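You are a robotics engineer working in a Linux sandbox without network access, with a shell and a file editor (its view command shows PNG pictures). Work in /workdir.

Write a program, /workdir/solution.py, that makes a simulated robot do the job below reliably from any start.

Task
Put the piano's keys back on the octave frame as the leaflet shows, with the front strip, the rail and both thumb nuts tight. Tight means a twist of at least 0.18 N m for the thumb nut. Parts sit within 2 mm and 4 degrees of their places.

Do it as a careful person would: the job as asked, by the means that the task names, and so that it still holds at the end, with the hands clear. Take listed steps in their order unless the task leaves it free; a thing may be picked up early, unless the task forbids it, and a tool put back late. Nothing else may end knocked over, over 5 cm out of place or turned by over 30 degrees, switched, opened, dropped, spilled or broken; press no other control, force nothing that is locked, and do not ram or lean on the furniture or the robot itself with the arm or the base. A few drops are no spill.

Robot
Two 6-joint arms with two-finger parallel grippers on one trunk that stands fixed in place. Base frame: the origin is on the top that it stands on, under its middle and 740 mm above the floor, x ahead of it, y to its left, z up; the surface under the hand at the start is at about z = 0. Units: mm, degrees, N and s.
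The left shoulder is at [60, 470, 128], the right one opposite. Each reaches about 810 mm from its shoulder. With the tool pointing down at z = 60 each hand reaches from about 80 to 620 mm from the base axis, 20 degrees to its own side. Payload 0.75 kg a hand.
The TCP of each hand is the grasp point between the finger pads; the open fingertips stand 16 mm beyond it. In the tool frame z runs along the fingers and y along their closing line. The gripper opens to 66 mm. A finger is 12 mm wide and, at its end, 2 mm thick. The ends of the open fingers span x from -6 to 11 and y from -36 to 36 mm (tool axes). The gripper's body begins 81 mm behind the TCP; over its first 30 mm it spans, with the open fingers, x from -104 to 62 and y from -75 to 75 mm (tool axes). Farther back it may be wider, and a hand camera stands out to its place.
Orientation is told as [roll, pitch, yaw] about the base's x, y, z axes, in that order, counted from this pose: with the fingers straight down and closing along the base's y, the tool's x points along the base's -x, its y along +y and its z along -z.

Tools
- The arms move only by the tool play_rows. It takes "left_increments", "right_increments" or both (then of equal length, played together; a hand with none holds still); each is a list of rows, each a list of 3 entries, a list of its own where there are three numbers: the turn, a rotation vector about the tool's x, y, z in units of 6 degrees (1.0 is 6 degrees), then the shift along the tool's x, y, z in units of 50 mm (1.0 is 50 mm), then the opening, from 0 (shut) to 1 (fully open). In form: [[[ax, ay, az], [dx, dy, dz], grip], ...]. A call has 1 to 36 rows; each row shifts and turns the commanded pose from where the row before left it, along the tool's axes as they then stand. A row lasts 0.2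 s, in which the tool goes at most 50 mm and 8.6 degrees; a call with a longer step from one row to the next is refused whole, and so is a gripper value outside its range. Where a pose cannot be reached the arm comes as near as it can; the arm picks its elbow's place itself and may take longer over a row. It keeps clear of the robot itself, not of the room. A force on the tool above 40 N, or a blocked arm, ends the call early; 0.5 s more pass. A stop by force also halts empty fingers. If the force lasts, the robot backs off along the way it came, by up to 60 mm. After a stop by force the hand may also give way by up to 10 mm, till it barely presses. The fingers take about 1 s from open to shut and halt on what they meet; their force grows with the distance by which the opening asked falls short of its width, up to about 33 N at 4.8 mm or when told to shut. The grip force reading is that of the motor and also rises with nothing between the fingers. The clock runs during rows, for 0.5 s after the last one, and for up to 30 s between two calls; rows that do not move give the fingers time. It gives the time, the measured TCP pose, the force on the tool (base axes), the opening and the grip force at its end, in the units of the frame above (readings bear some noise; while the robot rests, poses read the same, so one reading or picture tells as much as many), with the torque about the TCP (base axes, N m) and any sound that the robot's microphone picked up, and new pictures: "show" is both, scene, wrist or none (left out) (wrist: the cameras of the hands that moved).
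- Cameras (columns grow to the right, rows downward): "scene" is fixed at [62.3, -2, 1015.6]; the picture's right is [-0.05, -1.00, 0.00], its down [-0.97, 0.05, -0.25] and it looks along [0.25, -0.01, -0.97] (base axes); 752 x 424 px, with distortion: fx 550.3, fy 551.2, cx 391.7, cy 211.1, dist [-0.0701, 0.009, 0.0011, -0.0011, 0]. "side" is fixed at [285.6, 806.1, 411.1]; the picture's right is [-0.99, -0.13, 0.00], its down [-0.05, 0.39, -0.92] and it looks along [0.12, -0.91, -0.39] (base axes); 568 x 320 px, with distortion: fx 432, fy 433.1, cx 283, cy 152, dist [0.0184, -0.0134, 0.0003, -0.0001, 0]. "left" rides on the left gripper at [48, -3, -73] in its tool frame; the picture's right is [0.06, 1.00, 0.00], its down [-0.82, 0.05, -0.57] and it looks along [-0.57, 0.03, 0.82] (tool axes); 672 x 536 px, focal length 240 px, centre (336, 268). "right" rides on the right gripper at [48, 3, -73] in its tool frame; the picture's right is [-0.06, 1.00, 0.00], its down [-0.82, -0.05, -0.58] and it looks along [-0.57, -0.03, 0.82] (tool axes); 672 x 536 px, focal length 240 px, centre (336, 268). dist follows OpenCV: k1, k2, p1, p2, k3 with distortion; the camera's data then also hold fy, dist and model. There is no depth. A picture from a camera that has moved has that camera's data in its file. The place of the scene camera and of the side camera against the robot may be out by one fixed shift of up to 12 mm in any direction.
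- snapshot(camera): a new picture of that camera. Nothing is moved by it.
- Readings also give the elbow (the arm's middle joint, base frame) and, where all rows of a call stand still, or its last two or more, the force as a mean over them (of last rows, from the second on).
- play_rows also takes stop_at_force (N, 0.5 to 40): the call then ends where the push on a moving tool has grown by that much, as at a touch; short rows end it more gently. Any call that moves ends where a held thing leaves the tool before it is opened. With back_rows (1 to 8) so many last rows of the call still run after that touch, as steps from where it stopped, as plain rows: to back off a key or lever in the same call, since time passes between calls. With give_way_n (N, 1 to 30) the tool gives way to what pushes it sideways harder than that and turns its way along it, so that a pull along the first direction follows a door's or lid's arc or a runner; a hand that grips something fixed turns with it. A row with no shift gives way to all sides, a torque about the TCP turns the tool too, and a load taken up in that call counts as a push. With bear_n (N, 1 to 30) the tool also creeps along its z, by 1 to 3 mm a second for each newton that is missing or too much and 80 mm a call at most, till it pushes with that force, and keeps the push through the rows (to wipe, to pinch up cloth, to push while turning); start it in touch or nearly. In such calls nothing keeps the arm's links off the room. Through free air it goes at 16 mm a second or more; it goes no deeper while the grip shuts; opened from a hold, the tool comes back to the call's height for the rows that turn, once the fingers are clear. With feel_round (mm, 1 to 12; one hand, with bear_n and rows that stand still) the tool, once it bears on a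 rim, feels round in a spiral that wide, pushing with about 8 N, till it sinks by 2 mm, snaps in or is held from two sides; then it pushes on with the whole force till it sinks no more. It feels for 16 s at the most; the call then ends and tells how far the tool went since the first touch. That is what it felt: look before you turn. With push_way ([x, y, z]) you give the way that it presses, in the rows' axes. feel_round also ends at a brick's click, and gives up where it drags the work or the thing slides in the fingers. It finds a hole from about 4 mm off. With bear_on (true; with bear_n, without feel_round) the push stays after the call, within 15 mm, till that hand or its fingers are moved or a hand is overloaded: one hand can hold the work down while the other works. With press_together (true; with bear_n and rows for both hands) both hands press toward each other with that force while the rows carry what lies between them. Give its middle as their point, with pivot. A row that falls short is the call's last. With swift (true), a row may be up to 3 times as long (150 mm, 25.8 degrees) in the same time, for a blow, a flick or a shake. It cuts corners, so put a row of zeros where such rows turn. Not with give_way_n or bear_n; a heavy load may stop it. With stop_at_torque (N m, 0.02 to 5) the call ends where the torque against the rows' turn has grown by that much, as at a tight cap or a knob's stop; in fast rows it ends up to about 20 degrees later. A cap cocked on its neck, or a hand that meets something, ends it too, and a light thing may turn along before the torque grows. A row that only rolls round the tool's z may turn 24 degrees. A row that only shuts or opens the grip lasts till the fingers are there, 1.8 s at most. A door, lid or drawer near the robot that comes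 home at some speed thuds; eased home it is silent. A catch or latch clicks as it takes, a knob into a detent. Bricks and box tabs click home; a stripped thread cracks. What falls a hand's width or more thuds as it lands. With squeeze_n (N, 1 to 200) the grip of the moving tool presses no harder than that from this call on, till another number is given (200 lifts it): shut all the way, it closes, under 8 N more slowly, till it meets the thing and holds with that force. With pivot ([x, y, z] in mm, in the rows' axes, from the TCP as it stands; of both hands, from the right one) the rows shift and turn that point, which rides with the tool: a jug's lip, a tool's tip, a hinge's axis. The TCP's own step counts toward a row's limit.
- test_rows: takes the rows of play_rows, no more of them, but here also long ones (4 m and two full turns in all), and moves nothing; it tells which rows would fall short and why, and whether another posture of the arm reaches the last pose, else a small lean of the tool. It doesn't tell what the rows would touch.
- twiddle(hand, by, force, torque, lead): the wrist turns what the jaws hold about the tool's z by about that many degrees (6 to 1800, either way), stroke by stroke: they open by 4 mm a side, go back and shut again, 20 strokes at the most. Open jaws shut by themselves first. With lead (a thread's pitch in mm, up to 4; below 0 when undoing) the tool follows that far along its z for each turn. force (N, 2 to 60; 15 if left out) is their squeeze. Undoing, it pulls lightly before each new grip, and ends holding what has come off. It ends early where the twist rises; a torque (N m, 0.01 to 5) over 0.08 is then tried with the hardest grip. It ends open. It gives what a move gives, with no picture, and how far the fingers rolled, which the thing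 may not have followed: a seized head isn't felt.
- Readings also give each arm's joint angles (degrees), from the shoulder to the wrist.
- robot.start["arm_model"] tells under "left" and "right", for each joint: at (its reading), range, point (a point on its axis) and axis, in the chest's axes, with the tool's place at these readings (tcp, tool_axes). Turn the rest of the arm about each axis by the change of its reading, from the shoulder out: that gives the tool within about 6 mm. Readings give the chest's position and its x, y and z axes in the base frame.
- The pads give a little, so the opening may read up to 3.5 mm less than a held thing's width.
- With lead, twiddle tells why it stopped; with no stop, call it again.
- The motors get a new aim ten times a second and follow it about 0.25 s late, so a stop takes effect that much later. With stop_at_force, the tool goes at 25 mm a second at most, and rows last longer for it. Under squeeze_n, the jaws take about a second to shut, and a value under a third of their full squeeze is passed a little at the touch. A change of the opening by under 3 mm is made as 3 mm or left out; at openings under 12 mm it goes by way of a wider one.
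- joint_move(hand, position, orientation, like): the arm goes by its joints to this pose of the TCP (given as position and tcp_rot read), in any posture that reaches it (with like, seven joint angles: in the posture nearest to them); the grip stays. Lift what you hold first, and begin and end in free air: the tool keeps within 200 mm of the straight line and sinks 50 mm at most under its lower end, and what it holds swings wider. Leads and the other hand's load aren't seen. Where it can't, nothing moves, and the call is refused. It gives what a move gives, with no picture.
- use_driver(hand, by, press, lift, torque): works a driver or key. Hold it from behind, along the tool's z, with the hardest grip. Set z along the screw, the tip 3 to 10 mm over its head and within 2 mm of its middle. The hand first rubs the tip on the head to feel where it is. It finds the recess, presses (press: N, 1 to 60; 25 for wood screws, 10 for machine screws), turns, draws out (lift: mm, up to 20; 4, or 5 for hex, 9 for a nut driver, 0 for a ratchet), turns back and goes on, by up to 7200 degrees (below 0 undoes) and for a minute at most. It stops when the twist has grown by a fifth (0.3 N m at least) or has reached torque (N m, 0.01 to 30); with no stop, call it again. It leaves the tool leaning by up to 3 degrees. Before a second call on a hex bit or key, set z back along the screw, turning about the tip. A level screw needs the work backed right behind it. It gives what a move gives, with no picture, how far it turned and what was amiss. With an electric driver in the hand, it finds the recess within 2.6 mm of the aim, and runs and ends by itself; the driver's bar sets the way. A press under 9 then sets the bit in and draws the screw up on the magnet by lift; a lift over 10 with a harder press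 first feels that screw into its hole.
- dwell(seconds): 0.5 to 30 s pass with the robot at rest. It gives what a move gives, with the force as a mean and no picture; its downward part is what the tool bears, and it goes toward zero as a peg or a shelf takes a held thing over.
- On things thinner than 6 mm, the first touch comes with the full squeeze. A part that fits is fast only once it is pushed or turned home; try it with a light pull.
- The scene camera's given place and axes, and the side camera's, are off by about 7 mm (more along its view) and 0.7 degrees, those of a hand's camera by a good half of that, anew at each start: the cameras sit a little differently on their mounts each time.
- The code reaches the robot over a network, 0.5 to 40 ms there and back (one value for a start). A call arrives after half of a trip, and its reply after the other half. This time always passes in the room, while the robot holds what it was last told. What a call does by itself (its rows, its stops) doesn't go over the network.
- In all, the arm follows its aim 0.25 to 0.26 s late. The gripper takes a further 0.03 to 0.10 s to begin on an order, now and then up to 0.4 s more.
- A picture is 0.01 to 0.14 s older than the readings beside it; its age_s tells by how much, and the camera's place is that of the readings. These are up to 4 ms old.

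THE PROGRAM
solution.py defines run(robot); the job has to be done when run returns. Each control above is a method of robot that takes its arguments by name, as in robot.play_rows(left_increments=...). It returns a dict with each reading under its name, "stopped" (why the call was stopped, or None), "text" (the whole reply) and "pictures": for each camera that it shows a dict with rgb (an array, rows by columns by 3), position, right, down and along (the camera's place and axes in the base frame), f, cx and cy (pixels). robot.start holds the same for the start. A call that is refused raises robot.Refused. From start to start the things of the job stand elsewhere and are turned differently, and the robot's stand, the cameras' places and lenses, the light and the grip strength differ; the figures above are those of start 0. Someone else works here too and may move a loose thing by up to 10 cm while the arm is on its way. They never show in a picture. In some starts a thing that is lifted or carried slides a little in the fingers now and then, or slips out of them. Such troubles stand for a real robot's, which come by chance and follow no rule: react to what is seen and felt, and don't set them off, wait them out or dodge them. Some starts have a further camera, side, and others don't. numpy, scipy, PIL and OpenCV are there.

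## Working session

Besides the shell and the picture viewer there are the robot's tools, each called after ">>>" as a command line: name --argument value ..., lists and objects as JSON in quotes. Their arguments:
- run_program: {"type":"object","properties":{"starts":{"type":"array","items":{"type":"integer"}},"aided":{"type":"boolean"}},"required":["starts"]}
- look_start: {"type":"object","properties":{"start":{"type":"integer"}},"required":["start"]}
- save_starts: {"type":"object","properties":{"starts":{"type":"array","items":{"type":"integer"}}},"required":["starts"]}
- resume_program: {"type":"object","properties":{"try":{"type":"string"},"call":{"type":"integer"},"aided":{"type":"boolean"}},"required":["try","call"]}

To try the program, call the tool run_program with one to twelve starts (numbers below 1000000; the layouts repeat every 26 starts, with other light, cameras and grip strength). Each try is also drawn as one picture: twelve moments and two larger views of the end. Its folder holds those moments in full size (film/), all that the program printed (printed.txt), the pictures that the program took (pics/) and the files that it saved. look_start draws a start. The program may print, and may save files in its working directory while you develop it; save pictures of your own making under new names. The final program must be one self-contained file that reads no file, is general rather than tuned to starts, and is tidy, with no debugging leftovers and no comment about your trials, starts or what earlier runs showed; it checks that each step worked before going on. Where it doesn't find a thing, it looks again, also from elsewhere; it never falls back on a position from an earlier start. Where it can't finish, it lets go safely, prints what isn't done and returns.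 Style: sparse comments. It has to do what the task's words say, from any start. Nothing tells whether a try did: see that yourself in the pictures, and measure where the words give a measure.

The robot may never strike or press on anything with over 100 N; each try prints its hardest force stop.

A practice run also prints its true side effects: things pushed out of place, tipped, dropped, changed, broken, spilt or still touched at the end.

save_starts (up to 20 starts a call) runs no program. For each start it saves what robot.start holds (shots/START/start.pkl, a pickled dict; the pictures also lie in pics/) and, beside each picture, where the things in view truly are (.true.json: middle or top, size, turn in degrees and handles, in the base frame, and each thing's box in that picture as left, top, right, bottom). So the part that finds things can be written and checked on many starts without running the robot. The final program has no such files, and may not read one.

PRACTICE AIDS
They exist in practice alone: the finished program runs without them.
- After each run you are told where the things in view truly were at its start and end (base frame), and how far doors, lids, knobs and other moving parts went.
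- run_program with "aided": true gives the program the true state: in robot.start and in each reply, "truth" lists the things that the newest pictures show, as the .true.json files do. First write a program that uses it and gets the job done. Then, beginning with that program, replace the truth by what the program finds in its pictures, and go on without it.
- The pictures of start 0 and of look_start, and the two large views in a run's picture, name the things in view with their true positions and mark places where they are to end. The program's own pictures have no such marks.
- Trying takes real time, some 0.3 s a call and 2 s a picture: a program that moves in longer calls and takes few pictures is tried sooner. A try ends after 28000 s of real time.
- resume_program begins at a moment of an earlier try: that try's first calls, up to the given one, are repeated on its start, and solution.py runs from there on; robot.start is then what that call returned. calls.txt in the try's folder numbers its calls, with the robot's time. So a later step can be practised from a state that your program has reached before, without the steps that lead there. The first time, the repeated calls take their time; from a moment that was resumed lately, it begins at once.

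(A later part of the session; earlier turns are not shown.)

```bash
cd /workdir; cat src/e_search.py src/f_plan.py
```

```text
# ---------------------------------------------------------------- finding things

CELL = 2.5
STOCK = {**dict.fromkeys(WHITES, 1), 'black': 5, 'nut': 2, 'rail': 1, 'strip': 1}


def level_grid(centre, half, z):
    y, x = np.mgrid[-half:half + 1, -half:half + 1] * CELL
    return np.dstack([x + centre[0], y + centre[1], z + 0 * x])


def resting(shape, roll=0.0):
    """The pose in which a shape lies on z = 0, its middle over the origin."""
    T = turn(x=roll) @ pose(-shape.centre)
    return shift(z=-min(apply(T, shape.points)[:, 2].min(), apply(T, [0, 0, 0])[2])) @ T


def lies_flat(part):
    return part.pose[2, 2] > 0.995 and part.pose[2, 3] < MAT_TOP + 5


def tipped(part):
    return part.pose[2, 2] < 0.85 if part.kind == 'nut' else quarter_roll(part.pose) != 0


def top_faces(solids):
    """The two main paints that these (shape, pose) show from above: name, mask and heights on a grid."""
    half = int(max(norm(apply(T, shape.points)[:, :2], axis=1).max() for shape, T in solids) / CELL) + 5
    eye = np.array([0, 0, 1e5])
    rays = (level_grid((0, 0), half, 0).reshape(-1, 3) - eye) / 1e5
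    depths, paints = np.array([shape.cast(T, eye, rays) for shape, T in solids]).transpose(1, 0, 2)
    heights = (1e5 - depths.min(0)).reshape(2 * half + 1, -1).clip(0)
    paints = np.where(heights > 0, paints[depths.argmin(0), np.arange(len(rays))].reshape(heights.shape), -1)
    areas = np.bincount(paints[paints >= 0].astype(int))
    return [(list(PAINTS)[p], (paints == p).astype(np.float32), heights)
            for p in np.argsort(-areas)[:2] if areas[p] > 0.12 * areas.max()]


def proposals(view, solids, ground, headings, count, radius=340, least=0.38):
    """Poses, best first, at which the top faces of these (shape, pose) show."""
    centre, layers = view.T[:2, 3] + view.T[:2, 2] * radius / 4, []
    for name, inside, heights in top_faces(solids):
        half = len(inside) // 2
        ring = cv2.dilate(inside, np.ones((9, 9))) - cv2.dilate(inside, np.ones((3, 3)))
        grid = level_grid(centre, int(radius / CELL), ground + np.median(heights[inside > 0]))
        layers.append((view.likeness(grid, name), inside / inside.sum() - 0.8 * ring / ring.sum()))
    scores = []
    for angle in headings:
        M = cv2.getRotationMatrix2D((half, half), -angle, 1)
        maps = [cv2.filter2D(likeness, -1, cv2.warpAffine(kernel, M, kernel.shape),
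                             borderType=cv2.BORDER_CONSTANT) for likeness, kernel in layers]
        scores.append(np.prod(np.maximum(maps, 0), 0) ** (1 / len(maps)))
    best, which = np.max(scores, 0), np.argmax(scores, 0)
    grid = level_grid(centre, int(radius / CELL), ground)
    for _ in range(count):
        at = np.unravel_index(best.argmax(), best.shape)
        if best[at] < least:
            return
        T = pose(grid[at]) @ turn(z=headings[which[at]])
        yield T.copy()
        best[(abs(apply(inv(T), grid)[..., :2]) < [half * CELL / 2, 11]).all(2)] = 0


def note_misfits(view, T):
    """How unlike each white key the one at this pose looks: by its dot, and by where its head sits."""
    across = np.linspace(-20, 20, 41)
    x, y = np.meshgrid(np.linspace(-157, -139, 7), across)
    head = view.likeness(apply(T, np.dstack([x, y, 19.8 + 0 * x])), 'white').mean(1)
    middle = across[np.convolve(head, np.hanning(31), 'same').argmax()]
    x, y = np.mgrid[-5:5:7j, -5:5:7j]
    white = np.median(view.colours(apply(T, np.dstack([x - 148, y + middle, 19.8 + 0 * x])))[0], (0, 1))
    r, a = np.mgrid[2:7:6j, 0:6.1:20j]
    dot, shown = view.colours(apply(T, np.dstack([DOT_X + r * np.cos(a), middle + r * np.sin(a), 19.8 + 0 * r])))
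    if not shown.all() or T[2, 2] < 0.8:
        return np.zeros(len(WHITES))
    tints = np.vstack([dot.mean((0, 1)) - white, COLOURS[[PAINT[n] for n in WHITES]] - COLOURS[PAINT['white']]])
    tints = np.c_[tints - tints.mean(1, keepdims=True), 0.3 * tints.mean(1)]
    tints /= norm(tints, axis=1, keepdims=True) + 1e-6
    misfits = (norm(tints[1:] - tints[0], axis=1) / 0.15) ** 2 + ((middle - np.array([*HEAD_Y.values()])) / 2) ** 2
    return np.minimum(misfits - misfits.min(), 20) * (200 / norm(view.T[:3, 3] - apply(T, [DOT_X, 0, 0]))) ** 3


def name_keys(scene, view):
    """Shares out the free notes among the loose white keys."""
    keys = [p for p in scene.parts if p.kind in WHITES and p.carrier is None]
    free = [i for i, note in enumerate(WHITES) if all(p.kind != note for p in scene.parts if p.carrier)]
    for key in keys:
        others = [thing for thing in scene.things_for(view) if thing is not key]
        key.misfits = 0.8 * key.misfits + note_misfits(view.without(others), key.pose)
    if keys:
        for i, k in zip(*linear_sum_assignment([key.misfits[free] for key in keys])):
            keys[i].kind = WHITES[free[k]]


def find_frame(scene, view):
    frame = scene.frame
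    seated = [p for p in scene.parts if p.carrier is frame]
    solids = [(frame.shape, np.eye(4))] + [(p.shape, p.place) for p in seated]
    for T in proposals(view, solids, 0, np.arange(-60, 61, 3), 3):
        moved = np.r_[T[:2, 3] - frame.pose[:2, 3], heading(T) - heading(frame.pose)]
        match = scene.fit(view, {frame: (5, 5, 0.01, 0.01, 0.01, 2)}, [frame] + seated, moved, rough=False)
        if match.get(frame, 0) > scene.enough:
            return True
    return False


def find_mat(scene, view):
    """Widens the mat's rectangle to the green that this picture shows."""
    grid = level_grid(view.T[:2, 3], 160, MAT_TOP)
    green = cv2.blur(view.likeness(grid, 'mat'), (3, 3)) > 0.5
    green = cv2.morphologyEx(green.astype(np.uint8), cv2.MORPH_OPEN, np.ones((5, 5)))
    scene.green = np.vstack([scene.green, grid[green > 0]])
    if len(scene.green) > 500:
        centre, size, angle = cv2.minAreaRect(scene.green[:, :2].astype(np.float32))
        quarter = round(angle / 90)
        scene.mat = shift(*centre) @ turn(z=angle - 90 * quarter), np.roll(size, quarter) / 2


def find_parts(scene, view, radius=340):
    """Adds the missing parts that this picture shows."""
    for model in ('D', 'black', 'nut', 'rail', 'strip'):
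        shape = SHAPES[model]
        rest = resting(shape)
        headings = np.arange(0, {'nut': 1, 'rail': 180, 'strip': 180}.get(model, 360), 4)
        if not scene.missing(model):
            continue
        for T in proposals(view.without(scene.things_for(view)), [(shape, rest)], MAT_TOP, headings, 9, radius):
            if not scene.on_mat(T[None, :3, 3] + [80, 0, 0], 110)[0]:
                continue
            if not scene.on_mat(T[None, :3, 3], 5)[0]:
                eye = view.T[:3, 3]
                T[:3, 3] += (T[:3, 3] - eye) * MAT_TOP / (eye[2] - MAT_TOP - shape.high[2])
                T[2, 3] = 0
            part = Part(model, T @ rest)
            if confirmed(scene, view, part) and sum(norm(part.centre - p) < 15 for p in scene.false_finds) < 2:
                scene.parts.append(part)
            if not scene.missing(model):
                break
    name_keys(scene, view)


def in_sight(view, part):
    """Whether most of the part shows, and the ends that tell where it is."""
    shape = part.shape
    along = np.linspace(-0.53, 0.53, 24)[:, None] * (shape.high - shape.low) * [1, 0, 0]
    spine = apply(part.pose, shape.centre + along) + [0, 0, 0.8 * shape.centre[2]]
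    shown = view.shows(view.project(spine)[0])
    return shown.mean() > 0.7 and shown[[0, -1]].sum() > (part.kind in ('rail', 'strip'))


def painted(view, part):
    """How well the part's top faces show their paints, where they do so worst."""
    middle, shares = np.r_[part.centre[:2], 0], []
    for name, inside, heights in top_faces([(part.shape, pose(-middle) @ part.pose)]):
        points = level_grid(middle, len(inside) // 2, heights)[cv2.erode(inside, np.ones((3, 3))) > 0]
        points = points[view.shows(view.project(points)[0])]
        if len(points) < 4:
            return 0
        along = points @ part.pose[:3, 0]
        likeness = view.likeness(points[None, along.argsort()], name)[0]
        shares += [piece.mean() for piece in np.array_split(likeness, int(np.ptp(along) / 40) + 1) if len(piece)]
    return min(shares)


def confirmed(scene, view, part):
    """Fits a proposed part. Returns whether its edges and its colours are there."""
    things = scene.things_for(view)
    rest = view.without(things)
    for _ in range(2 if part.kind in WHITES else 1):
        if not in_sight(rest, part):
            return False
        if part.kind in WHITES:
            misfits = note_misfits(view, part.pose)
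            if not misfits.any():
                return False
            part.kind = WHITES[misfits.argmin()]
        share = scene.fit(view, {part: GUESSED}, things + [part], rough=False, learn=False).get(part, 0)
    colours = painted(rest, part)
    if part.kind in (*WHITES, 'black'):
        share = max(share, min(share + 0.2, (share + colours) / 2 - 0.03))
    return in_sight(rest, part) and share > scene.enough and colours > scene.enough - 0.2


def forget_gone(scene, view):
    """Drops the loose parts that should show well and do not."""
    for part in [p for p in scene.parts if p.carrier is None and norm(p.centre[:2] - view.T[:2, 3]) < 220]:
        rest = view.without([thing for thing in scene.things_for(view) if thing is not part])
        if in_sight(rest, part) and painted(rest, part) < 0.2:
            scene.parts.remove(part)


def gain_in(scene, view):
    """A function of a further part: how many of this picture's pixels it covers, shows in, and newly explains."""
    uv = np.mgrid[:view.size[0]:2, :view.size[1]:2].reshape(2, -1).T
    uv = uv[view.shows(uv)]
    depth, paint, _ = scene.cast(view, uv, scene.things_for(view))
    colours, rays = view.log[uv[:, 1], uv[:, 0]], view.rays(uv)
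    before = resemblance(colours, paint)

    def gain(part):
        outline = view.project(apply(part.pose, part.shape.points[::9]))[0]
        k = np.flatnonzero(((uv > outline.min(0) - 3) & (uv < outline.max(0) + 3)).all(1))
        met, paint = part.shape.cast(part.pose, view.T[:3, 3], rays[k])
        front = met < depth[k]
        after = resemblance(colours[k[front]], paint[front])
        return np.array([front.sum(), after.sum(), (after - before[k[front]]).sum()])

    return gain


def settle(scene, views, part):
    """Fits a part that may lie anyhow to several pictures at once. Returns how well it matches."""
    place, centre, x = part.place, part.centre, np.zeros(6)
    axes = np.kron(np.eye(2), place[:3, :3])
    prior = axes / np.square([6, 6, 6, 15, *[15 if part.kind == 'nut' else 4] * 2]) @ axes.T
    for reach in (8, 6, 5, 4, 2.5, 2):
        rows = []
        for view in views:
            points, slope, _, sharpness, edges = scene.edges(view, [part], scene.things_for(view))
            if len(points) > 10:
                found, clarity = view.find_edges(*edges, reach)
                rows.append((twist_columns(slope, points, centre + x[:3]) * sharpness[:, None], found * sharpness,
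                             clarity, TELLING[edges[2], edges[3]] * sharpness))
        if not rows:
            return 0
        J, found, clarity, weight = map(np.concatenate, zip(*rows))
        step, _, miss = solve_edges(J, found, clarity, prior, x, reach)
        x += step
        part.place = nudged(place, x, centre)
    return (miss < 1) @ weight / weight.sum()


def find_fallen(scene, views, kind):
    """The best guess at a part that may lie on its side, upside down or on other things, or None."""
    shape, view, seeds = SHAPES[kind], views[0], []
    gains, rest = [gain_in(scene, v) for v in views], view.without(scene.things_for(view))
    rolls = {'strip': (-45, 0, 45, 90), 'nut': (0, 50, 90)}.get(kind, range(0, 360, 45))
    turns = range(0, 360, 20 if kind == 'nut' else 180)
    for roll, ground in itertools.product(rolls, (0, 12, 22, 32, 44, 56)):
        lying = resting(shape, roll)
        for T in proposals(rest if ground < 20 else view, [(shape, lying)], ground, range(0, 360, 4), 6, 220, 0.25):
            if scene.on_mat(T[None, :3, 3] + [80, 0, 0], 110)[0]:
                seeds += [Part(kind, T @ turn(z=angle) @ lying) for angle in turns]
    best, most = None, 0
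    for part in sorted(seeds, key=lambda p: -sum(gain(p)[2] for gain in gains))[:16]:
        match = settle(scene, views, part)
        covered, shown, explained = sum(gain(part) for gain in gains) + [1, 0, 0]
        scene.note(part, match, covered, shown, explained)
        if (match * explained > most and explained / covered > max(scene.enough + 0.35 - match, 0.15)
                and shown / covered > 0.45 and any(in_sight(v, part) for v in views)):
            best, most = part, match * explained
    return best


# ---------------------------------------------------------------- grips and plans

CARRY = 100.0       # how high a carried part's underside, or an empty hand's tips, travel
FINGER_BODY = np.array([(x, y, FINGER_TIP - h) for h in (0, 3, 6, 9, 13, 18, 26, 36)
                        for x in np.linspace(-0.4 * h, 10 + 0.17 * h, 4)
                        for y in np.linspace(0, 2 + 0.45 * h, 3)])

# Where a part is held: its width there, the place along it, and how deep the fingertips reach.
HOLDS = {**{note: (13, -95, 12) for note in WHITES}, 'F': (13, -95, 7), 'black': (10, -80, 9),
         'strip': (12, -55, 7), 'rail': (28, -65, 9), 'nut': (28, -1, 13)}


def seats():
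    """Name, kind and seat of each part, in the leaflet's order."""
    keys = [(f'key {note}', 'black' if '#' in note else note, shift(BACK_PINS_X, PIN_Y[note], FELT_TOP))
            for note in sorted(NOTES, key=len)]
    return keys + [('front strip', 'strip', shift(SLOT_X, 0, PLATE_TOP) @ turn(z=90)),
                   ('rail', 'rail', shift(STUD_X, 0, RAIL_TOP - SHAPES['rail'].high[2]) @ turn(z=90)),
                   ('left thumb nut', 'nut', shift(STUD_X, STUD_Y, RAIL_TOP) @ turn(z=180)),
                   ('right thumb nut', 'nut', shift(STUD_X, -STUD_Y, RAIL_TOP) @ turn(z=180))]


def alike(kind, T):
    """The poses at which a part looks as it does at T."""
    turns = {'strip': (0, 180), 'rail': (0, 180), 'nut': sorted(range(-150, 181, 30), key=abs)}
    return [T @ turn(z=angle) for angle in turns.get(kind, [0])]


def levelled(part):
    """The part's pose as upright fingers will square it up."""
    T, middle = part.pose, shift(z=part.shape.centre[2])
    return T @ middle @ turn(x=quarter_roll(T) - roll_of(T)) @ inv(middle)


def grips(kind, final, roll=0):
    """Tool poses in the axes of a part with this roll, best first.
    For its seat a key is held with the camera over its front."""
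    width, middle, depth = HOLDS[kind]
    height = SHAPES[kind].high[2]
    rise = (width if roll % 180 else height) / 2 - (7 if roll else depth)
    if kind in ('strip', 'rail'):
        choices = itertools.product([0, 10, -10] + [25, 40, 55] * (not final), [0], range(-20, 11, 10))
    elif kind == 'nut':
        choices = [(0, 0, 0)]
    else:
        choices = itertools.product([0, -12, 12] + [-24, 24] * (not final), [0] + [180] * (not final), [0])
    return [shift(middle + along, 0, height / 2) @ turn(x=-roll) @ shift(z=rise)
            @ turn(z=flip) @ turn(y=lean) @ DOWN @ pose(-TIP)
            for along, flip, lean in sorted(choices, key=lambda c: (c[0] / 30) ** 2 + (c[2] / 15) ** 2 + c[2] / 99)]


def width_in(part, grip):
    return part.shape.high[2] if abs(grip[2, 1]) > 0.7 else HOLDS[part.kind][0]


def finger_room(scene, tool, gap, part):
    """How far the fingers stay from everything but this part."""
    points = apply(tool, np.vstack([(FINGER_BODY + [0, gap / 2, 0]) * [1, s, 1] for s in (-1, 1)]))
    solids = [(p.shape, p.pose) for p in (scene.frame, *scene.parts) if p is not part]
    return min(shape.distance(apply(inv(T), points)) for shape, T in solids + [(PINS, scene.frame.pose)])


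def opening_for(scene, part, place, grip):
    """The opening that keeps the fingers clearest of the part and of its neighbours, and that clearance."""
    width = width_in(part, grip)
    room, gap = max((min(finger_room(scene, place @ grip, width + 2 * spare, part), spare), width + 2 * spare)
                    for spare in (2, 3, 4, 6, 8))
    return gap, room


def within_reach(arm, places, grip, margins):
    """The places at which the arm can work and from which it can lift, those with the least stretch first."""
    for place in sorted(places, key=lambda T: round(norm((T @ grip)[:2, 3] - arm.pivots[0, :2]) / 20)):
        if all(arm.reach(shift(z=z) @ place @ grip, margins) is not None for z in (max(CARRY - place[2, 3], 40), 0)):
            yield place


def carries(scene, part, source, goals, final, margins):
    """Arm, grip and goal with which one hand takes the part from the source to one of the goals,
    and which of its like poses the source is then taken to be."""
    arms = sorted(scene.arms, key=lambda arm: -arm.sign * (goals[0] @ shift(*part.shape.centre))[1, 3])
    for least in (4, 1) + (0,) * (margins < 2):
        for grip, arm in itertools.product(grips(part.kind, final), arms):
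            goal = next(within_reach(arm, goals, grip, margins), None)
            starts = within_reach(arm, alike(part.kind, source), grip, min(margins, 2))
            for start in starts if goal is not None else []:
                if opening_for(scene, part, start, grip)[1] >= least:
                    return arm, grip, goal, start
    return None


def table_spots(scene, part, roll=0, asides=(0, -30, 30)):
    """Free places on the table along the mat's front edge, first where both arms reach."""
    mat, half = scene.mat
    across = apply(inv(mat), [mat[0, 3] - half[0], 0, 0])[1]
    others = [p for p in scene.parts if p is not part]
    lying = shift(part.shape.centre[0] - HOLDS[part.kind][1]) @ resting(part.shape, roll)
    for out, aside, angle in itertools.product((28, 68), asides, [0] if part.kind == 'nut' else [90, -90]):
        middle = apply(mat, [-half[0] - out - 8 * (part.kind == 'nut'), across + aside, 0])
        spot = shift(*middle[:2]) @ turn(z=heading(mat) + angle) @ lying
        if all(p.shape.distance(apply(inv(p.pose) @ spot, part.shape.points[::9])) > 12 for p in others):
            yield spot


def plan(scene, parts, seat):
    """Part, arm, grip and where the part goes next: its seat, or a spot from which the other arm takes it."""
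    for margins, part in itertools.product((3, 2, 1.4), parts):
        goals, source = alike(part.kind, scene.frame.pose @ seat), levelled(part)
        found = carries(scene, part, source, goals, True, margins)
        final = found is not None
        for spot in table_spots(scene, part):
            if not found and carries(scene, part, spot, goals, True, margins):
                found = carries(scene, part, source, [spot], False, margins)
        if found:
            arm, grip, goal, start = found
            part.place = part.place @ inv(source) @ start
            return part, arm, grip, goal, final
    raise Trouble('no arm can take it to its place')


def plan_turning(scene, part):
    """For a tipped part: the arm and grip to lift it, the other arm and its upright grip, and where they meet."""
    roll, source = quarter_roll(part.pose), levelled(part)
    meetings = [shift(x, 0, 200) @ turn(z=angle) @ turn(x=roll / 2) @ shift(-HOLDS[part.kind][1])
                for x in (290, 330, 250) for angle in (0, 180)]
    for least, (giver, taker), grip in itertools.product(
            (4, 1, 0), itertools.permutations(scene.arms), grips(part.kind, False, roll)):
        if list(within_reach(giver, [source], grip, 2)) and opening_for(scene, part, source, grip)[1] >= least:
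            for meeting, other in itertools.product(meetings, grips(part.kind, False)):
                apart = abs(apply(grip, TIP)[0] - apply(other, TIP)[0])
                if (apart > 44 and giver.sign * (meeting @ grip)[1, 2] < 0
                        and all(arm.reach(meeting @ T @ shift(z=z), 2) is not None
                                for arm, T in ((giver, grip), (taker, other)) for z in (0, -90))):
                    return giver, grip, taker, other, meeting
    raise Trouble('no arm can turn it upright')
```

```bash
cd /workdir; cat src/g_job.py
```

```text
# ---------------------------------------------------------------- the job

# Where the left hand looks from: x, y, z and pitch. The right hand's places mirror these.
LOOKOUTS = ((280, 130, 300, 0), (215, 270, 250, 0), (360, 260, 280, -14),
            (370, 110, 250, -18), (195, 80, 240, 0), (280, 380, 230, 0))
FINGER_LOOKOUTS = (70, 230, 150, 25), (40, 200, 120, 30), (60, 150, 110, 25)
PARKED = 220, 330, 200, 0
THREAD = 5.8     # how high over its seat a nut's thread takes
STROKE = 320
MOVED = 8, 8, 0.1, 0.05, 0.05, 4


# The strip and the rail go in with the end under the camera first.
TILTS = {'strip': 1.9, 'rail': 1.3}


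def gates(kind):
    """Where a part meets something on its way down: x on the part, the height over its seat,
    the best x and y, and the leeway in x and y."""
    back_pin, front_pin, keys = BACK_PIN_TOP - FELT_TOP, FRONT_PIN_TOP - FELT_TOP, SHAPES['C'].high[2]
    slot, stud = BLOCK_TOP - PLATE_TOP, STUD_TOP - RAIL_TOP
    return np.array({
        'black': [(0, back_pin, 0, 0, 0.9, 0.8), (-130, keys, 0, 0, 9, 0.6), (-110, front_pin, 0, 0, 9, 0.8)],
        'white': [(0, back_pin, 0, 0, 0.9, 0.8), (-180, keys, 0, -1.2, 9, 1.7), (-165, front_pin, 0, -0.2, 9, 0.8)],
        'strip': [(-103, slot, 3, 0, 2, 0.8), (103, slot, -0.8, 0, 1.1, 0.9)],
        'rail': [(-STUD_Y, stud + 12, 0, 0, 0.7, 0.7), (STUD_Y, stud + 12, 0, 0, 9, 0.7)],
        'nut': [(0, stud, 0, 0, 0.7, 0.7)]}['white' if kind in WHITES else kind], float)


class Job:
    def __init__(self, robot):
        self.robot = robot
        self.arms = [Arm(robot, side) for side in ('left', 'right')]
        self.scene = Scene(self.arms)
        self.frame = self.scene.frame
        self.busy = None

    # ---- moving

    def load(self, arm):
        return next((p for p in self.scene.parts if p.carrier is arm), None)

    def travel(self, arm, goal, **how):
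        """Up, across and down. Near the trunk the hand does not turn."""
        if self.busy not in (None, arm):
            other, self.busy = self.busy, None
            self.go(other, PARKED)
        self.busy = arm
        load = self.load(arm)
        points = apply(load.place, load.shape.points) if load else TIP[None]
        ends = []
        for T in (arm.pose, goal):
            T = shift(z=max(CARRY - apply(T, points)[:, 2].min(), 0)) @ T
            ends.append([T] + [shift(x=200 - T[0, 3]) @ T] * bool(norm(T[:2, 3]) < 190))
        way = [arm.drawn_in(T) for T in ends[0] + ends[1][::-1]] + [goal]
        arm.move(*[T for T, before in zip(way, [arm.pose] + way) if T is goal or norm(T - before) > 0.1], **how)

    def go(self, arm, lookout, **how):
        x, y, z, pitch = lookout
        self.travel(arm, arm.drawn_in(shift(x, arm.sign * y, z) @ turn(y=pitch) @ DOWN), **how)

    # ---- looking

    def view(self, arm):
        return View(arm, self.robot.snapshot(camera=arm.side)['pictures'][arm.side])

    def calibrate(self, arm):
        for lookout in FINGER_LOOKOUTS:
            self.go(arm, lookout, gap=FULL_GAP)
            if calibrate_mount(self.view(arm)):
                return

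    def look(self, arm, lookout):
        """A view from there, or None if it cannot be tied to the frame."""
        self.go(arm, lookout, gap=FULL_GAP)
        view, scene = self.view(arm), self.scene
        match = scene.mat and scene.fit(view)
        if match and match.get(self.frame, 1) > scene.enough or find_frame(scene, view):
            find_mat(scene, view)
            forget_gone(scene, view)
            return view
        return None

    def survey(self, arm, lookout):
        view = self.look(arm, lookout)
        if view:
            find_parts(self.scene, view)
        return view

    def examine(self, view, kind):
        """If the view seems to show a fallen part, looks at that from three sides to learn how it lies."""
        guess = find_fallen(self.scene, [view], kind)
        if guess is None:
            return
        x, y, _ = guess.centre
        arm, height, views = self.arms[int(y < 0)], 100 + np.ptp(guess.shape.points[:, 0]) / 2, {}
        for ahead, aside in (45, -65), (5, 65), (0, 0):
            view = self.look(arm, (np.clip(x + ahead, 170, 480), abs(y) + aside, height, 0))
            if view:
                views[view] = inv(self.frame.pose) @ view.T
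        for view, camera in views.items():
            view.T = self.frame.pose @ camera
        part = views and find_fallen(self.scene, [*views][::-1], kind)
        if part:
            self.scene.parts.append(part)

    def prepare(self):
        self.busy = self.arms[1]
        for arm in self.arms:
            self.calibrate(arm)
            for lookout in LOOKOUTS[:3]:
                self.survey(arm, lookout)

    def search_places(self):
        """Arms and lookouts: over where the busy hand is, then all round, then afresh from elsewhere."""
        x, y = self.busy.pose[:2, 3]
        yield self.busy, (max(x - 20, 180), self.busy.sign * y, 240, np.clip(10 - x / 20, -12, 0))
        for aside in 0, 35, -35:
            for (x, y, z, pitch), arm in itertools.product(LOOKOUTS[3:] + LOOKOUTS[:3], self.arms):
                yield arm, (x - aside, y + aside, z - abs(aside), pitch)
            self.scene.parts, self.scene.false_finds = [p for p in self.scene.parts if p.carrier], []
            self.scene.enough = max(self.scene.enough - 0.08, POOR_MATCH)

    def locate(self, kind, seat):
        """The loose parts of this kind, the nearest to the seat first. One that is astray is looked for."""
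        scene, goal = self.scene, apply(self.frame.pose @ seat, SHAPES[kind].centre)
        for looks, place in enumerate(self.search_places()):
            loose = [p for p in scene.parts if p.kind == kind and p.carrier is None]
            if loose and (looks > 4 or not scene.missing(kind)):
                return sorted(loose, key=lambda p: (lies_flat(p), norm(p.centre - goal)))
            with contextlib.suppress(Trouble):
                view = self.survey(*place)
                if view and STOCK[kind] > sum(p.kind == kind for p in scene.parts):
                    self.examine(view, kind)
        raise Lost('it is nowhere to be seen')

    def sight(self, arm, part, spreads):
        """Measures a loose part from close by."""
        view, scene, spreads = self.view(arm), self.scene, spreads if lies_flat(part) else TUMBLED
        alone = view.without([thing for thing in scene.things_for(view) if thing is not part])
        if all(scene.fit(v, {part: spreads}).get(part, 0) < scene.enough for v in (view, alone)):
            scene.parts.remove(part)
            scene.false_finds.append(part.centre)
            find_parts(scene, view, 170)
            raise Trouble('it is not where it was')
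        kind = part.kind
        name_keys(scene, view)
        if part.kind != kind:
            raise Trouble('it is another key')

    def watch(self, arm, part, spreads=HELD, with_frame=True):
        """Measures the held part. A poorer match will do while it is followed step by step."""
        view, scene = self.view(arm), self.scene
        match = scene.fit(view, {part: spreads}, rough=spreads is not HELD)
        held, frame, place = match.get(part, 0), match.get(self.frame, 0), part.place
        if held < 0.7 or frame < scene.enough:
            match = scene.fit(view, {part: SLID})
            if match.get(part, 0) < held + 0.05:
                part.place = place
            held, frame = max(held, match.get(part, 0)), max(frame, match.get(self.frame, 0))
        least = scene.enough - 0.15 * (spreads is HELD)
        if held < least:
            raise Trouble('the held part is not as expected')
        if with_frame and frame < least:
            raise Trouble('the frame is not where it was')

    # ---- handling

    def straddle(self, arm, part, grip):
        """Brings the open fingers down round the part. Returns whether they got there."""
        gap, depth = opening_for(self.scene, part, levelled(part), grip)[0], HOLDS[part.kind][2]
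        arm.move(*(shift(z=depth + z) @ levelled(part) @ grip for z in (30, 14)), gap=gap)
        self.sight(arm, part, LYING)
        arm.move(*(shift(z=z) @ levelled(part) @ grip for z in (depth + 14, 0)), step=12)
        for _ in range(4):
            self.sight(arm, part, LYING)
            tip = apply(arm.pose, TIP)
            miss = apply(levelled(part) @ grip, TIP) - tip
            if (abs(miss @ arm.pose[:3, :3]) < [3.5, 3, 2 if lies_flat(part) else 4]).all():
                return True
            if miss[2] > 2:
                break
            arm.steer(tip, 0.8 * miss, 0, max(-miss[2], 0))
        return False

    def grasp(self, arm, part, grip):
        """Shuts the fingers, which square the part up. Returns whether they hold it."""
        arm.set_fingers(0, squeeze_n=200)
        if not -4 < arm.gap - width_in(part, grip) < 3:
            return False
        part.attach(arm)
        across = part.place[:3, :3] @ np.round(grip[:3, 1])
        part.place = nudged(part.place, np.r_[0, 0, 0, np.degrees(np.cross(across, [0, 1, 0]))], TIP)
        part.place[1, 3] -= apply(part.place, [0, 0, part.shape.centre[2]])[1]
        return True

    def pick(self, arm, part, grip):
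        self.travel(arm, shift(z=55) @ levelled(part) @ grip, gap=width_in(part, grip) + 16)
        self.sight(arm, part, MOVED)
        if not any(self.straddle(arm, part, grip) for _ in range(3)):
            raise Trouble('the fingers do not get round it')
        if lies_flat(part):
            part.home = part.pose
        if not self.grasp(arm, part, grip):
            self.scene.parts.remove(part)
            self.scene.false_finds.append(part.centre)
            raise Trouble('the fingers missed it')

    def let_go(self, arm, part, carrier, place):
        with contextlib.suppress(Trouble):
            arm.set_fingers(width_in(part, inv(part.place)) + 7)
        part.carrier, part.place = carrier, place
        with contextlib.suppress(Trouble):
            arm.move(shift(z=45) @ arm.pose, step=10)

    def put_down(self, arm, part, spot, anyway=False):
        self.travel(arm, shift(z=30) @ spot @ inv(part.place))
        for spreads, height in (JUST_TAKEN, 8), (HELD, -0.5):
            with contextlib.suppress(*[Trouble] * anyway):
                self.watch(arm, part, spreads, with_frame=False)
            arm.move(shift(z=height) @ spot @ inv(part.place), step=6, touching=height < 0)
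        self.let_go(arm, part, None, shift(*(part.pose - spot)[:2, 3]) @ spot)

    def take_over(self, arm, part, grip):
        """Closes in on the part that the other hand holds out. Returns whether this hand holds it too."""
        self.travel(arm, part.pose @ grip @ shift(z=-90), gap=width_in(part, grip) + 24)
        for back, spreads in (45, OFFERED), (20, OFFERED), (0, SLID), (0, JUST_TAKEN):
            part.attach(arm)
            match = self.scene.fit(self.view(arm), {part: spreads}).get(part, 0)
            self.note(part, 'offered', round(match, 2), apply(grip, TIP) - apply(inv(part.place), TIP))
            part.attach(None)
            if match < POOR_MATCH and back < 45:
                return False
            arm.move(part.pose @ grip @ shift(z=-back), step=12)
        return self.grasp(arm, part, grip)

    def turn_upright(self, part):
        """One hand lifts a tipped part and holds it out, and the other takes it from its top."""
        giver, grip, taker, other, meeting = plan_turning(self.scene, part)
        self.pick(giver, part, grip)
        self.travel(giver, meeting @ inv(part.place))
        place, self.busy, taken = part.place, taker, False
        with contextlib.suppress(Trouble):
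            taken = self.take_over(taker, part, other)
        holder, empty = (taker, giver) if taken else (giver, taker)
        if not taken:
            part.carrier, part.place = giver, place
        self.busy = empty
        empty.set_fingers(44)
        empty.move(empty.drawn_in(empty.pose @ shift(z=-90)))
        self.go(empty, PARKED)
        self.busy = holder

    def stroke_over(self, nut):
        """Brushes the top of a nut that lies on its rim, so that it falls onto its hub."""
        arm, way = self.arms[int(nut.centre[1] < 0)], nut.pose[:3, 2] * [1, 1, 0]
        self.travel(arm, arm.drawn_in(pose(nut.centre + [0, 0, 55]) @ DOWN), gap=40)
        self.sight(arm, nut, MOVED)
        self.scene.parts.remove(nut)
        first, last = (pose(nut.centre + [0, 0, 8] + d * way / norm(way)) @ DOWN @ pose(-TIP) for d in (24, -22))
        arm.move(shift(z=30) @ first, first, step=10, gap=0)
        arm.move(last, shift(z=40) @ last, step=6)

    def lower(self, arm, part, seat, bias):
        """Steers the part down through its gates. Returns whether it got through."""
        table = gates(part.kind)
        marks, levels, aims, leeway = table[:, :1] * [1, 0, 0], table[:, 1], table[:, 2:4] + bias, table[:, 4:]
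        stance = pose(marks[0]) @ shift(*aims[0]) @ turn(y=-TILTS.get(part.kind, 0)) @ pose(-marks[0])

        def tool_at(height):
            return shift(z=height) @ self.frame.pose @ seat @ stance @ inv(part.place)

        def misses():
            off = apply(inv(self.frame.pose @ seat) @ part.pose, marks) - marks
            return off[:, 2], off[:, :2] - aims

        self.travel(arm, tool_at(levels[0] + 24))
        self.watch(arm, part, JUST_TAKEN)
        for _ in range(3):
            arm.move(tool_at(levels[0] + 24), tool_at(levels[0] + 9), step=12)
            self.watch(arm, part)
            if abs(misses()[1][0]).max() < 2.2:
                break
        gap = HOLDS[part.kind][0] + 7
        floor = next(h for h in range(99) if finger_room(self.scene, tool_at(h), gap, part) > 0.4)
        if part.kind == 'nut':
            floor = THREAD
        strain, held = arm.strain, part.place
        for _ in range(25):
            heights, off = misses()
            clearance = heights - levels
            ahead = clearance > -2.5
            astray = ahead & (abs(off) > leeway).any(1)
            self.note(part, heights, off[[0, -1]].ravel(), arm.strain - strain, floor)
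            if not ahead.any() or (heights[0] < floor + 0.7 and not astray.any()):
                arm.steer(part.centre, (0, 0), 0, max(heights[0] - floor, 0))
                return True
            if norm((arm.strain - strain) / [5, 5, 12]) > 1 or abs(angles(part.place @ inv(held))[1]) > 2.5:
                return False
            drop = min(4 + max(clearance[ahead].min() - 2, 0), heights[0] - floor,
                       (clearance - 2)[astray & (clearance > -1)].min(initial=99))
            drop = drop * (drop > 0.7)
            along = off[np.where(ahead, clearance, 99).argmin(), 0] * (0.7 if ahead[0] or part.kind == 'strip' else 0.2)
            across = off[:, 1] * np.where(ahead, 0.7, 0.2)
            span = marks[-1, 0] - marks[0, 0]
            yaw = np.degrees((across[0] - across[-1]) / span) if span else 0
            aside = -(self.frame.pose @ seat)[:3, :2] @ [along, across[0]]
            arm.steer(apply(part.pose, marks[0]), aside, yaw, drop)
            self.watch(arm, part)
        return False

    def note(self, *a):
        pass

    def insert(self, arm, part, seat):
        for bias in (0, 0), (0, 0), (1.2, 0), (-1.2, 0), (0, 0.9), (0, -0.9):
            if self.lower(arm, part, seat, bias):
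                return
        raise Trouble('it does not go down')

    def regrip(self, arm, nut, seat, squeeze):
        """Lets go, winds the wrist back above the nut and takes it again. Returns its height over its seat."""
        arm.set_fingers(min(arm.gap + 14, 44))
        arm.move(shift(z=STUD_TOP + 16 + FINGER_TIP - arm.pose[2, 3]) @ arm.pose)
        arm.roll(arm.sign * arm.command[5] - STROKE / 2)
        for look in range(6):
            if self.scene.fit(self.view(arm), {nut: ON_STUD, self.frame: NUDGED}).get(nut, 0) < POOR_MATCH:
                raise Trouble('the nut is not on its stud')
            tip = apply(arm.pose, [1.5, 0, FINGER_TIP])
            off = apply(nut.pose, [0, 0, 5.5]) - tip
            self.note(nut, off[:2], -off[2], nut.place[2, 3] - seat[2, 3])
            if norm(off[:2]) < 2 and abs(off[2]) < 2.5:
                break
            if look:
                arm.steer(tip, 0.8 * off, 0, -off[2] * (abs(off[2]) > 1))
            else:
                upright = np.degrees(np.cross(arm.pose[:3, 2], [0, 0, -1]))
                arm.move(*(nudged(arm.pose, np.r_[off * [1, 1, k], upright], tip) for k in (0.2, 1)), step=12, gap=44)
        # Without the aim beyond the dead band, the fingertips do not creep down onto the rail.
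        arm.play([arm.q + arm.lag[:, 0]] * 2, gap=0, squeeze_n=squeeze)
        return nut.place[2, 3] - seat[2, 3]

    def tighten(self, arm, nut, seat):
        """Spins the nut down with a light grip, and twists it tight with the hardest."""
        nut.carrier, nut.place = self.frame, shift(z=THREAD) @ seat
        above = inv(self.frame.pose) @ shift(z=25) @ arm.pose
        twists = [0.24, 0.23, 0.22, 0.21, 0.2, 0.19]
        for stroke in range(18):
            try:
                if self.regrip(arm, nut, seat, 14) > THREAD - 1.5 and stroke > 5 or not twists:
                    break
                if arm.roll(STROKE, stop_at_torque=0.08) and self.regrip(arm, nut, seat, 200) < THREAD - 2.5:
                    torque = twists.pop(0)
                    if all('torque' in arm.roll(angle, step=3, stop_at_torque=torque) for angle in (48, 30)):
                        return True
            except Trouble:
                with contextlib.suppress(Trouble):
                    self.look(arm, LOOKOUTS[0])
                    self.travel(arm, self.frame.pose @ above)
        return False

    def check(self, arm, part, seat):
        """A part that is not in its seat counts as loose again."""
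        ends = gates(part.kind)[:, :1] * [1, 0, 0]
        for look, spreads in enumerate((JUST_SEATED, JUST_SEATED, ASKEW, ASKEW, JUST_SEATED)):
            part.place, least = seat, self.scene.enough if look < 4 else POOR_MATCH
            match = self.scene.fit(self.view(arm), {part: spreads}).get(part, 0)
            off = apply(inv(seat) @ part.place, ends) - ends
            self.note(part, 'check', round(match, 2), off)
            if match > least and (off < [2.5, 3, 5]).all() and (off > [-2.5, -3, -8]).all():
                part.place = seat
                return
            if spreads is ASKEW and match > least:
                part.attach(None)
                break
            with contextlib.suppress(Trouble):
                arm.move(arm.drawn_in(shift(-20, 0, 15) @ arm.pose))
        else:
            self.scene.parts.remove(part)
        raise Trouble('it is not in its seat')

    def advance(self, kind, seat):
        """Takes a part of this kind one step nearer to the seat. Returns whether it is there."""
        parts = self.locate(kind, seat)
        if tipped(parts[0]):
            (self.stroke_over if kind == 'nut' else self.turn_upright)(parts[0])
            return False
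        part, arm, grip, goal, final = plan(self.scene, [p for p in parts if not tipped(p)], seat)
        self.pick(arm, part, grip)
        if not final:
            self.put_down(arm, part, goal)
            return False
        seat = min(alike(kind, seat), key=lambda T: norm(self.frame.pose @ T - goal))
        self.insert(arm, part, seat)
        if kind == 'nut' and not self.tighten(arm, part, seat):
            print('A thumb nut may not be tight.')
        self.let_go(arm, part, self.frame, seat)
        self.check(arm, part, seat)
        return True

    def free_hand(self):
        """Lays down what the busy hand holds, and forgets what it has lost. Returns whether it laid anything down."""
        arm = self.busy
        part = self.load(arm)
        holds = part and arm.gap > width_in(part, inv(part.place)) - 4
        if holds:
            roll = quarter_roll(DOWN @ part.place)
            spots = [part.home] * (part.home is not None and not roll)
            spots += table_spots(self.scene, part, roll, (0, -30, 30, -100, 100, -170, 170))
            reached = (T for spot in spots for T in within_reach(arm, alike(part.kind, spot), inv(part.place), 1))
            self.put_down(arm, part, next(reached, spots[0]), anyway=True)
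        elif part:
            self.scene.parts.remove(part)
        if arm.opening == 0:
            arm.set_fingers(arm.gap + 8)
        return holds

    def install(self, kind, seat):
        reason = 'too many tries'
        for attempt in range(12):
            self.scene.enough = np.clip(GOOD_MATCH - 0.05 * (attempt - 2), POOR_MATCH, GOOD_MATCH)
            try:
                if self.free_hand():
                    self.survey(self.busy, LOOKOUTS[0])
                if self.advance(kind, seat):
                    return
            except Lost:
                raise
            except Trouble as trouble:
                reason = trouble
        raise Trouble(reason)


def run(robot):
    job, to_do = Job(robot), seats()
    try:
        job.prepare()
        while to_do:
            job.install(*to_do[0][1:])
            to_do.pop(0)
    except Trouble as trouble:
        print(f'Stopped at the {to_do[0][0]}: {trouble}. Not in place:', ', '.join(name for name, *_ in to_do))
    try:
        job.free_hand()
        job.go(job.busy, PARKED)
    except Trouble as trouble:
        print(f'The hands are not clear: {trouble}.')
```

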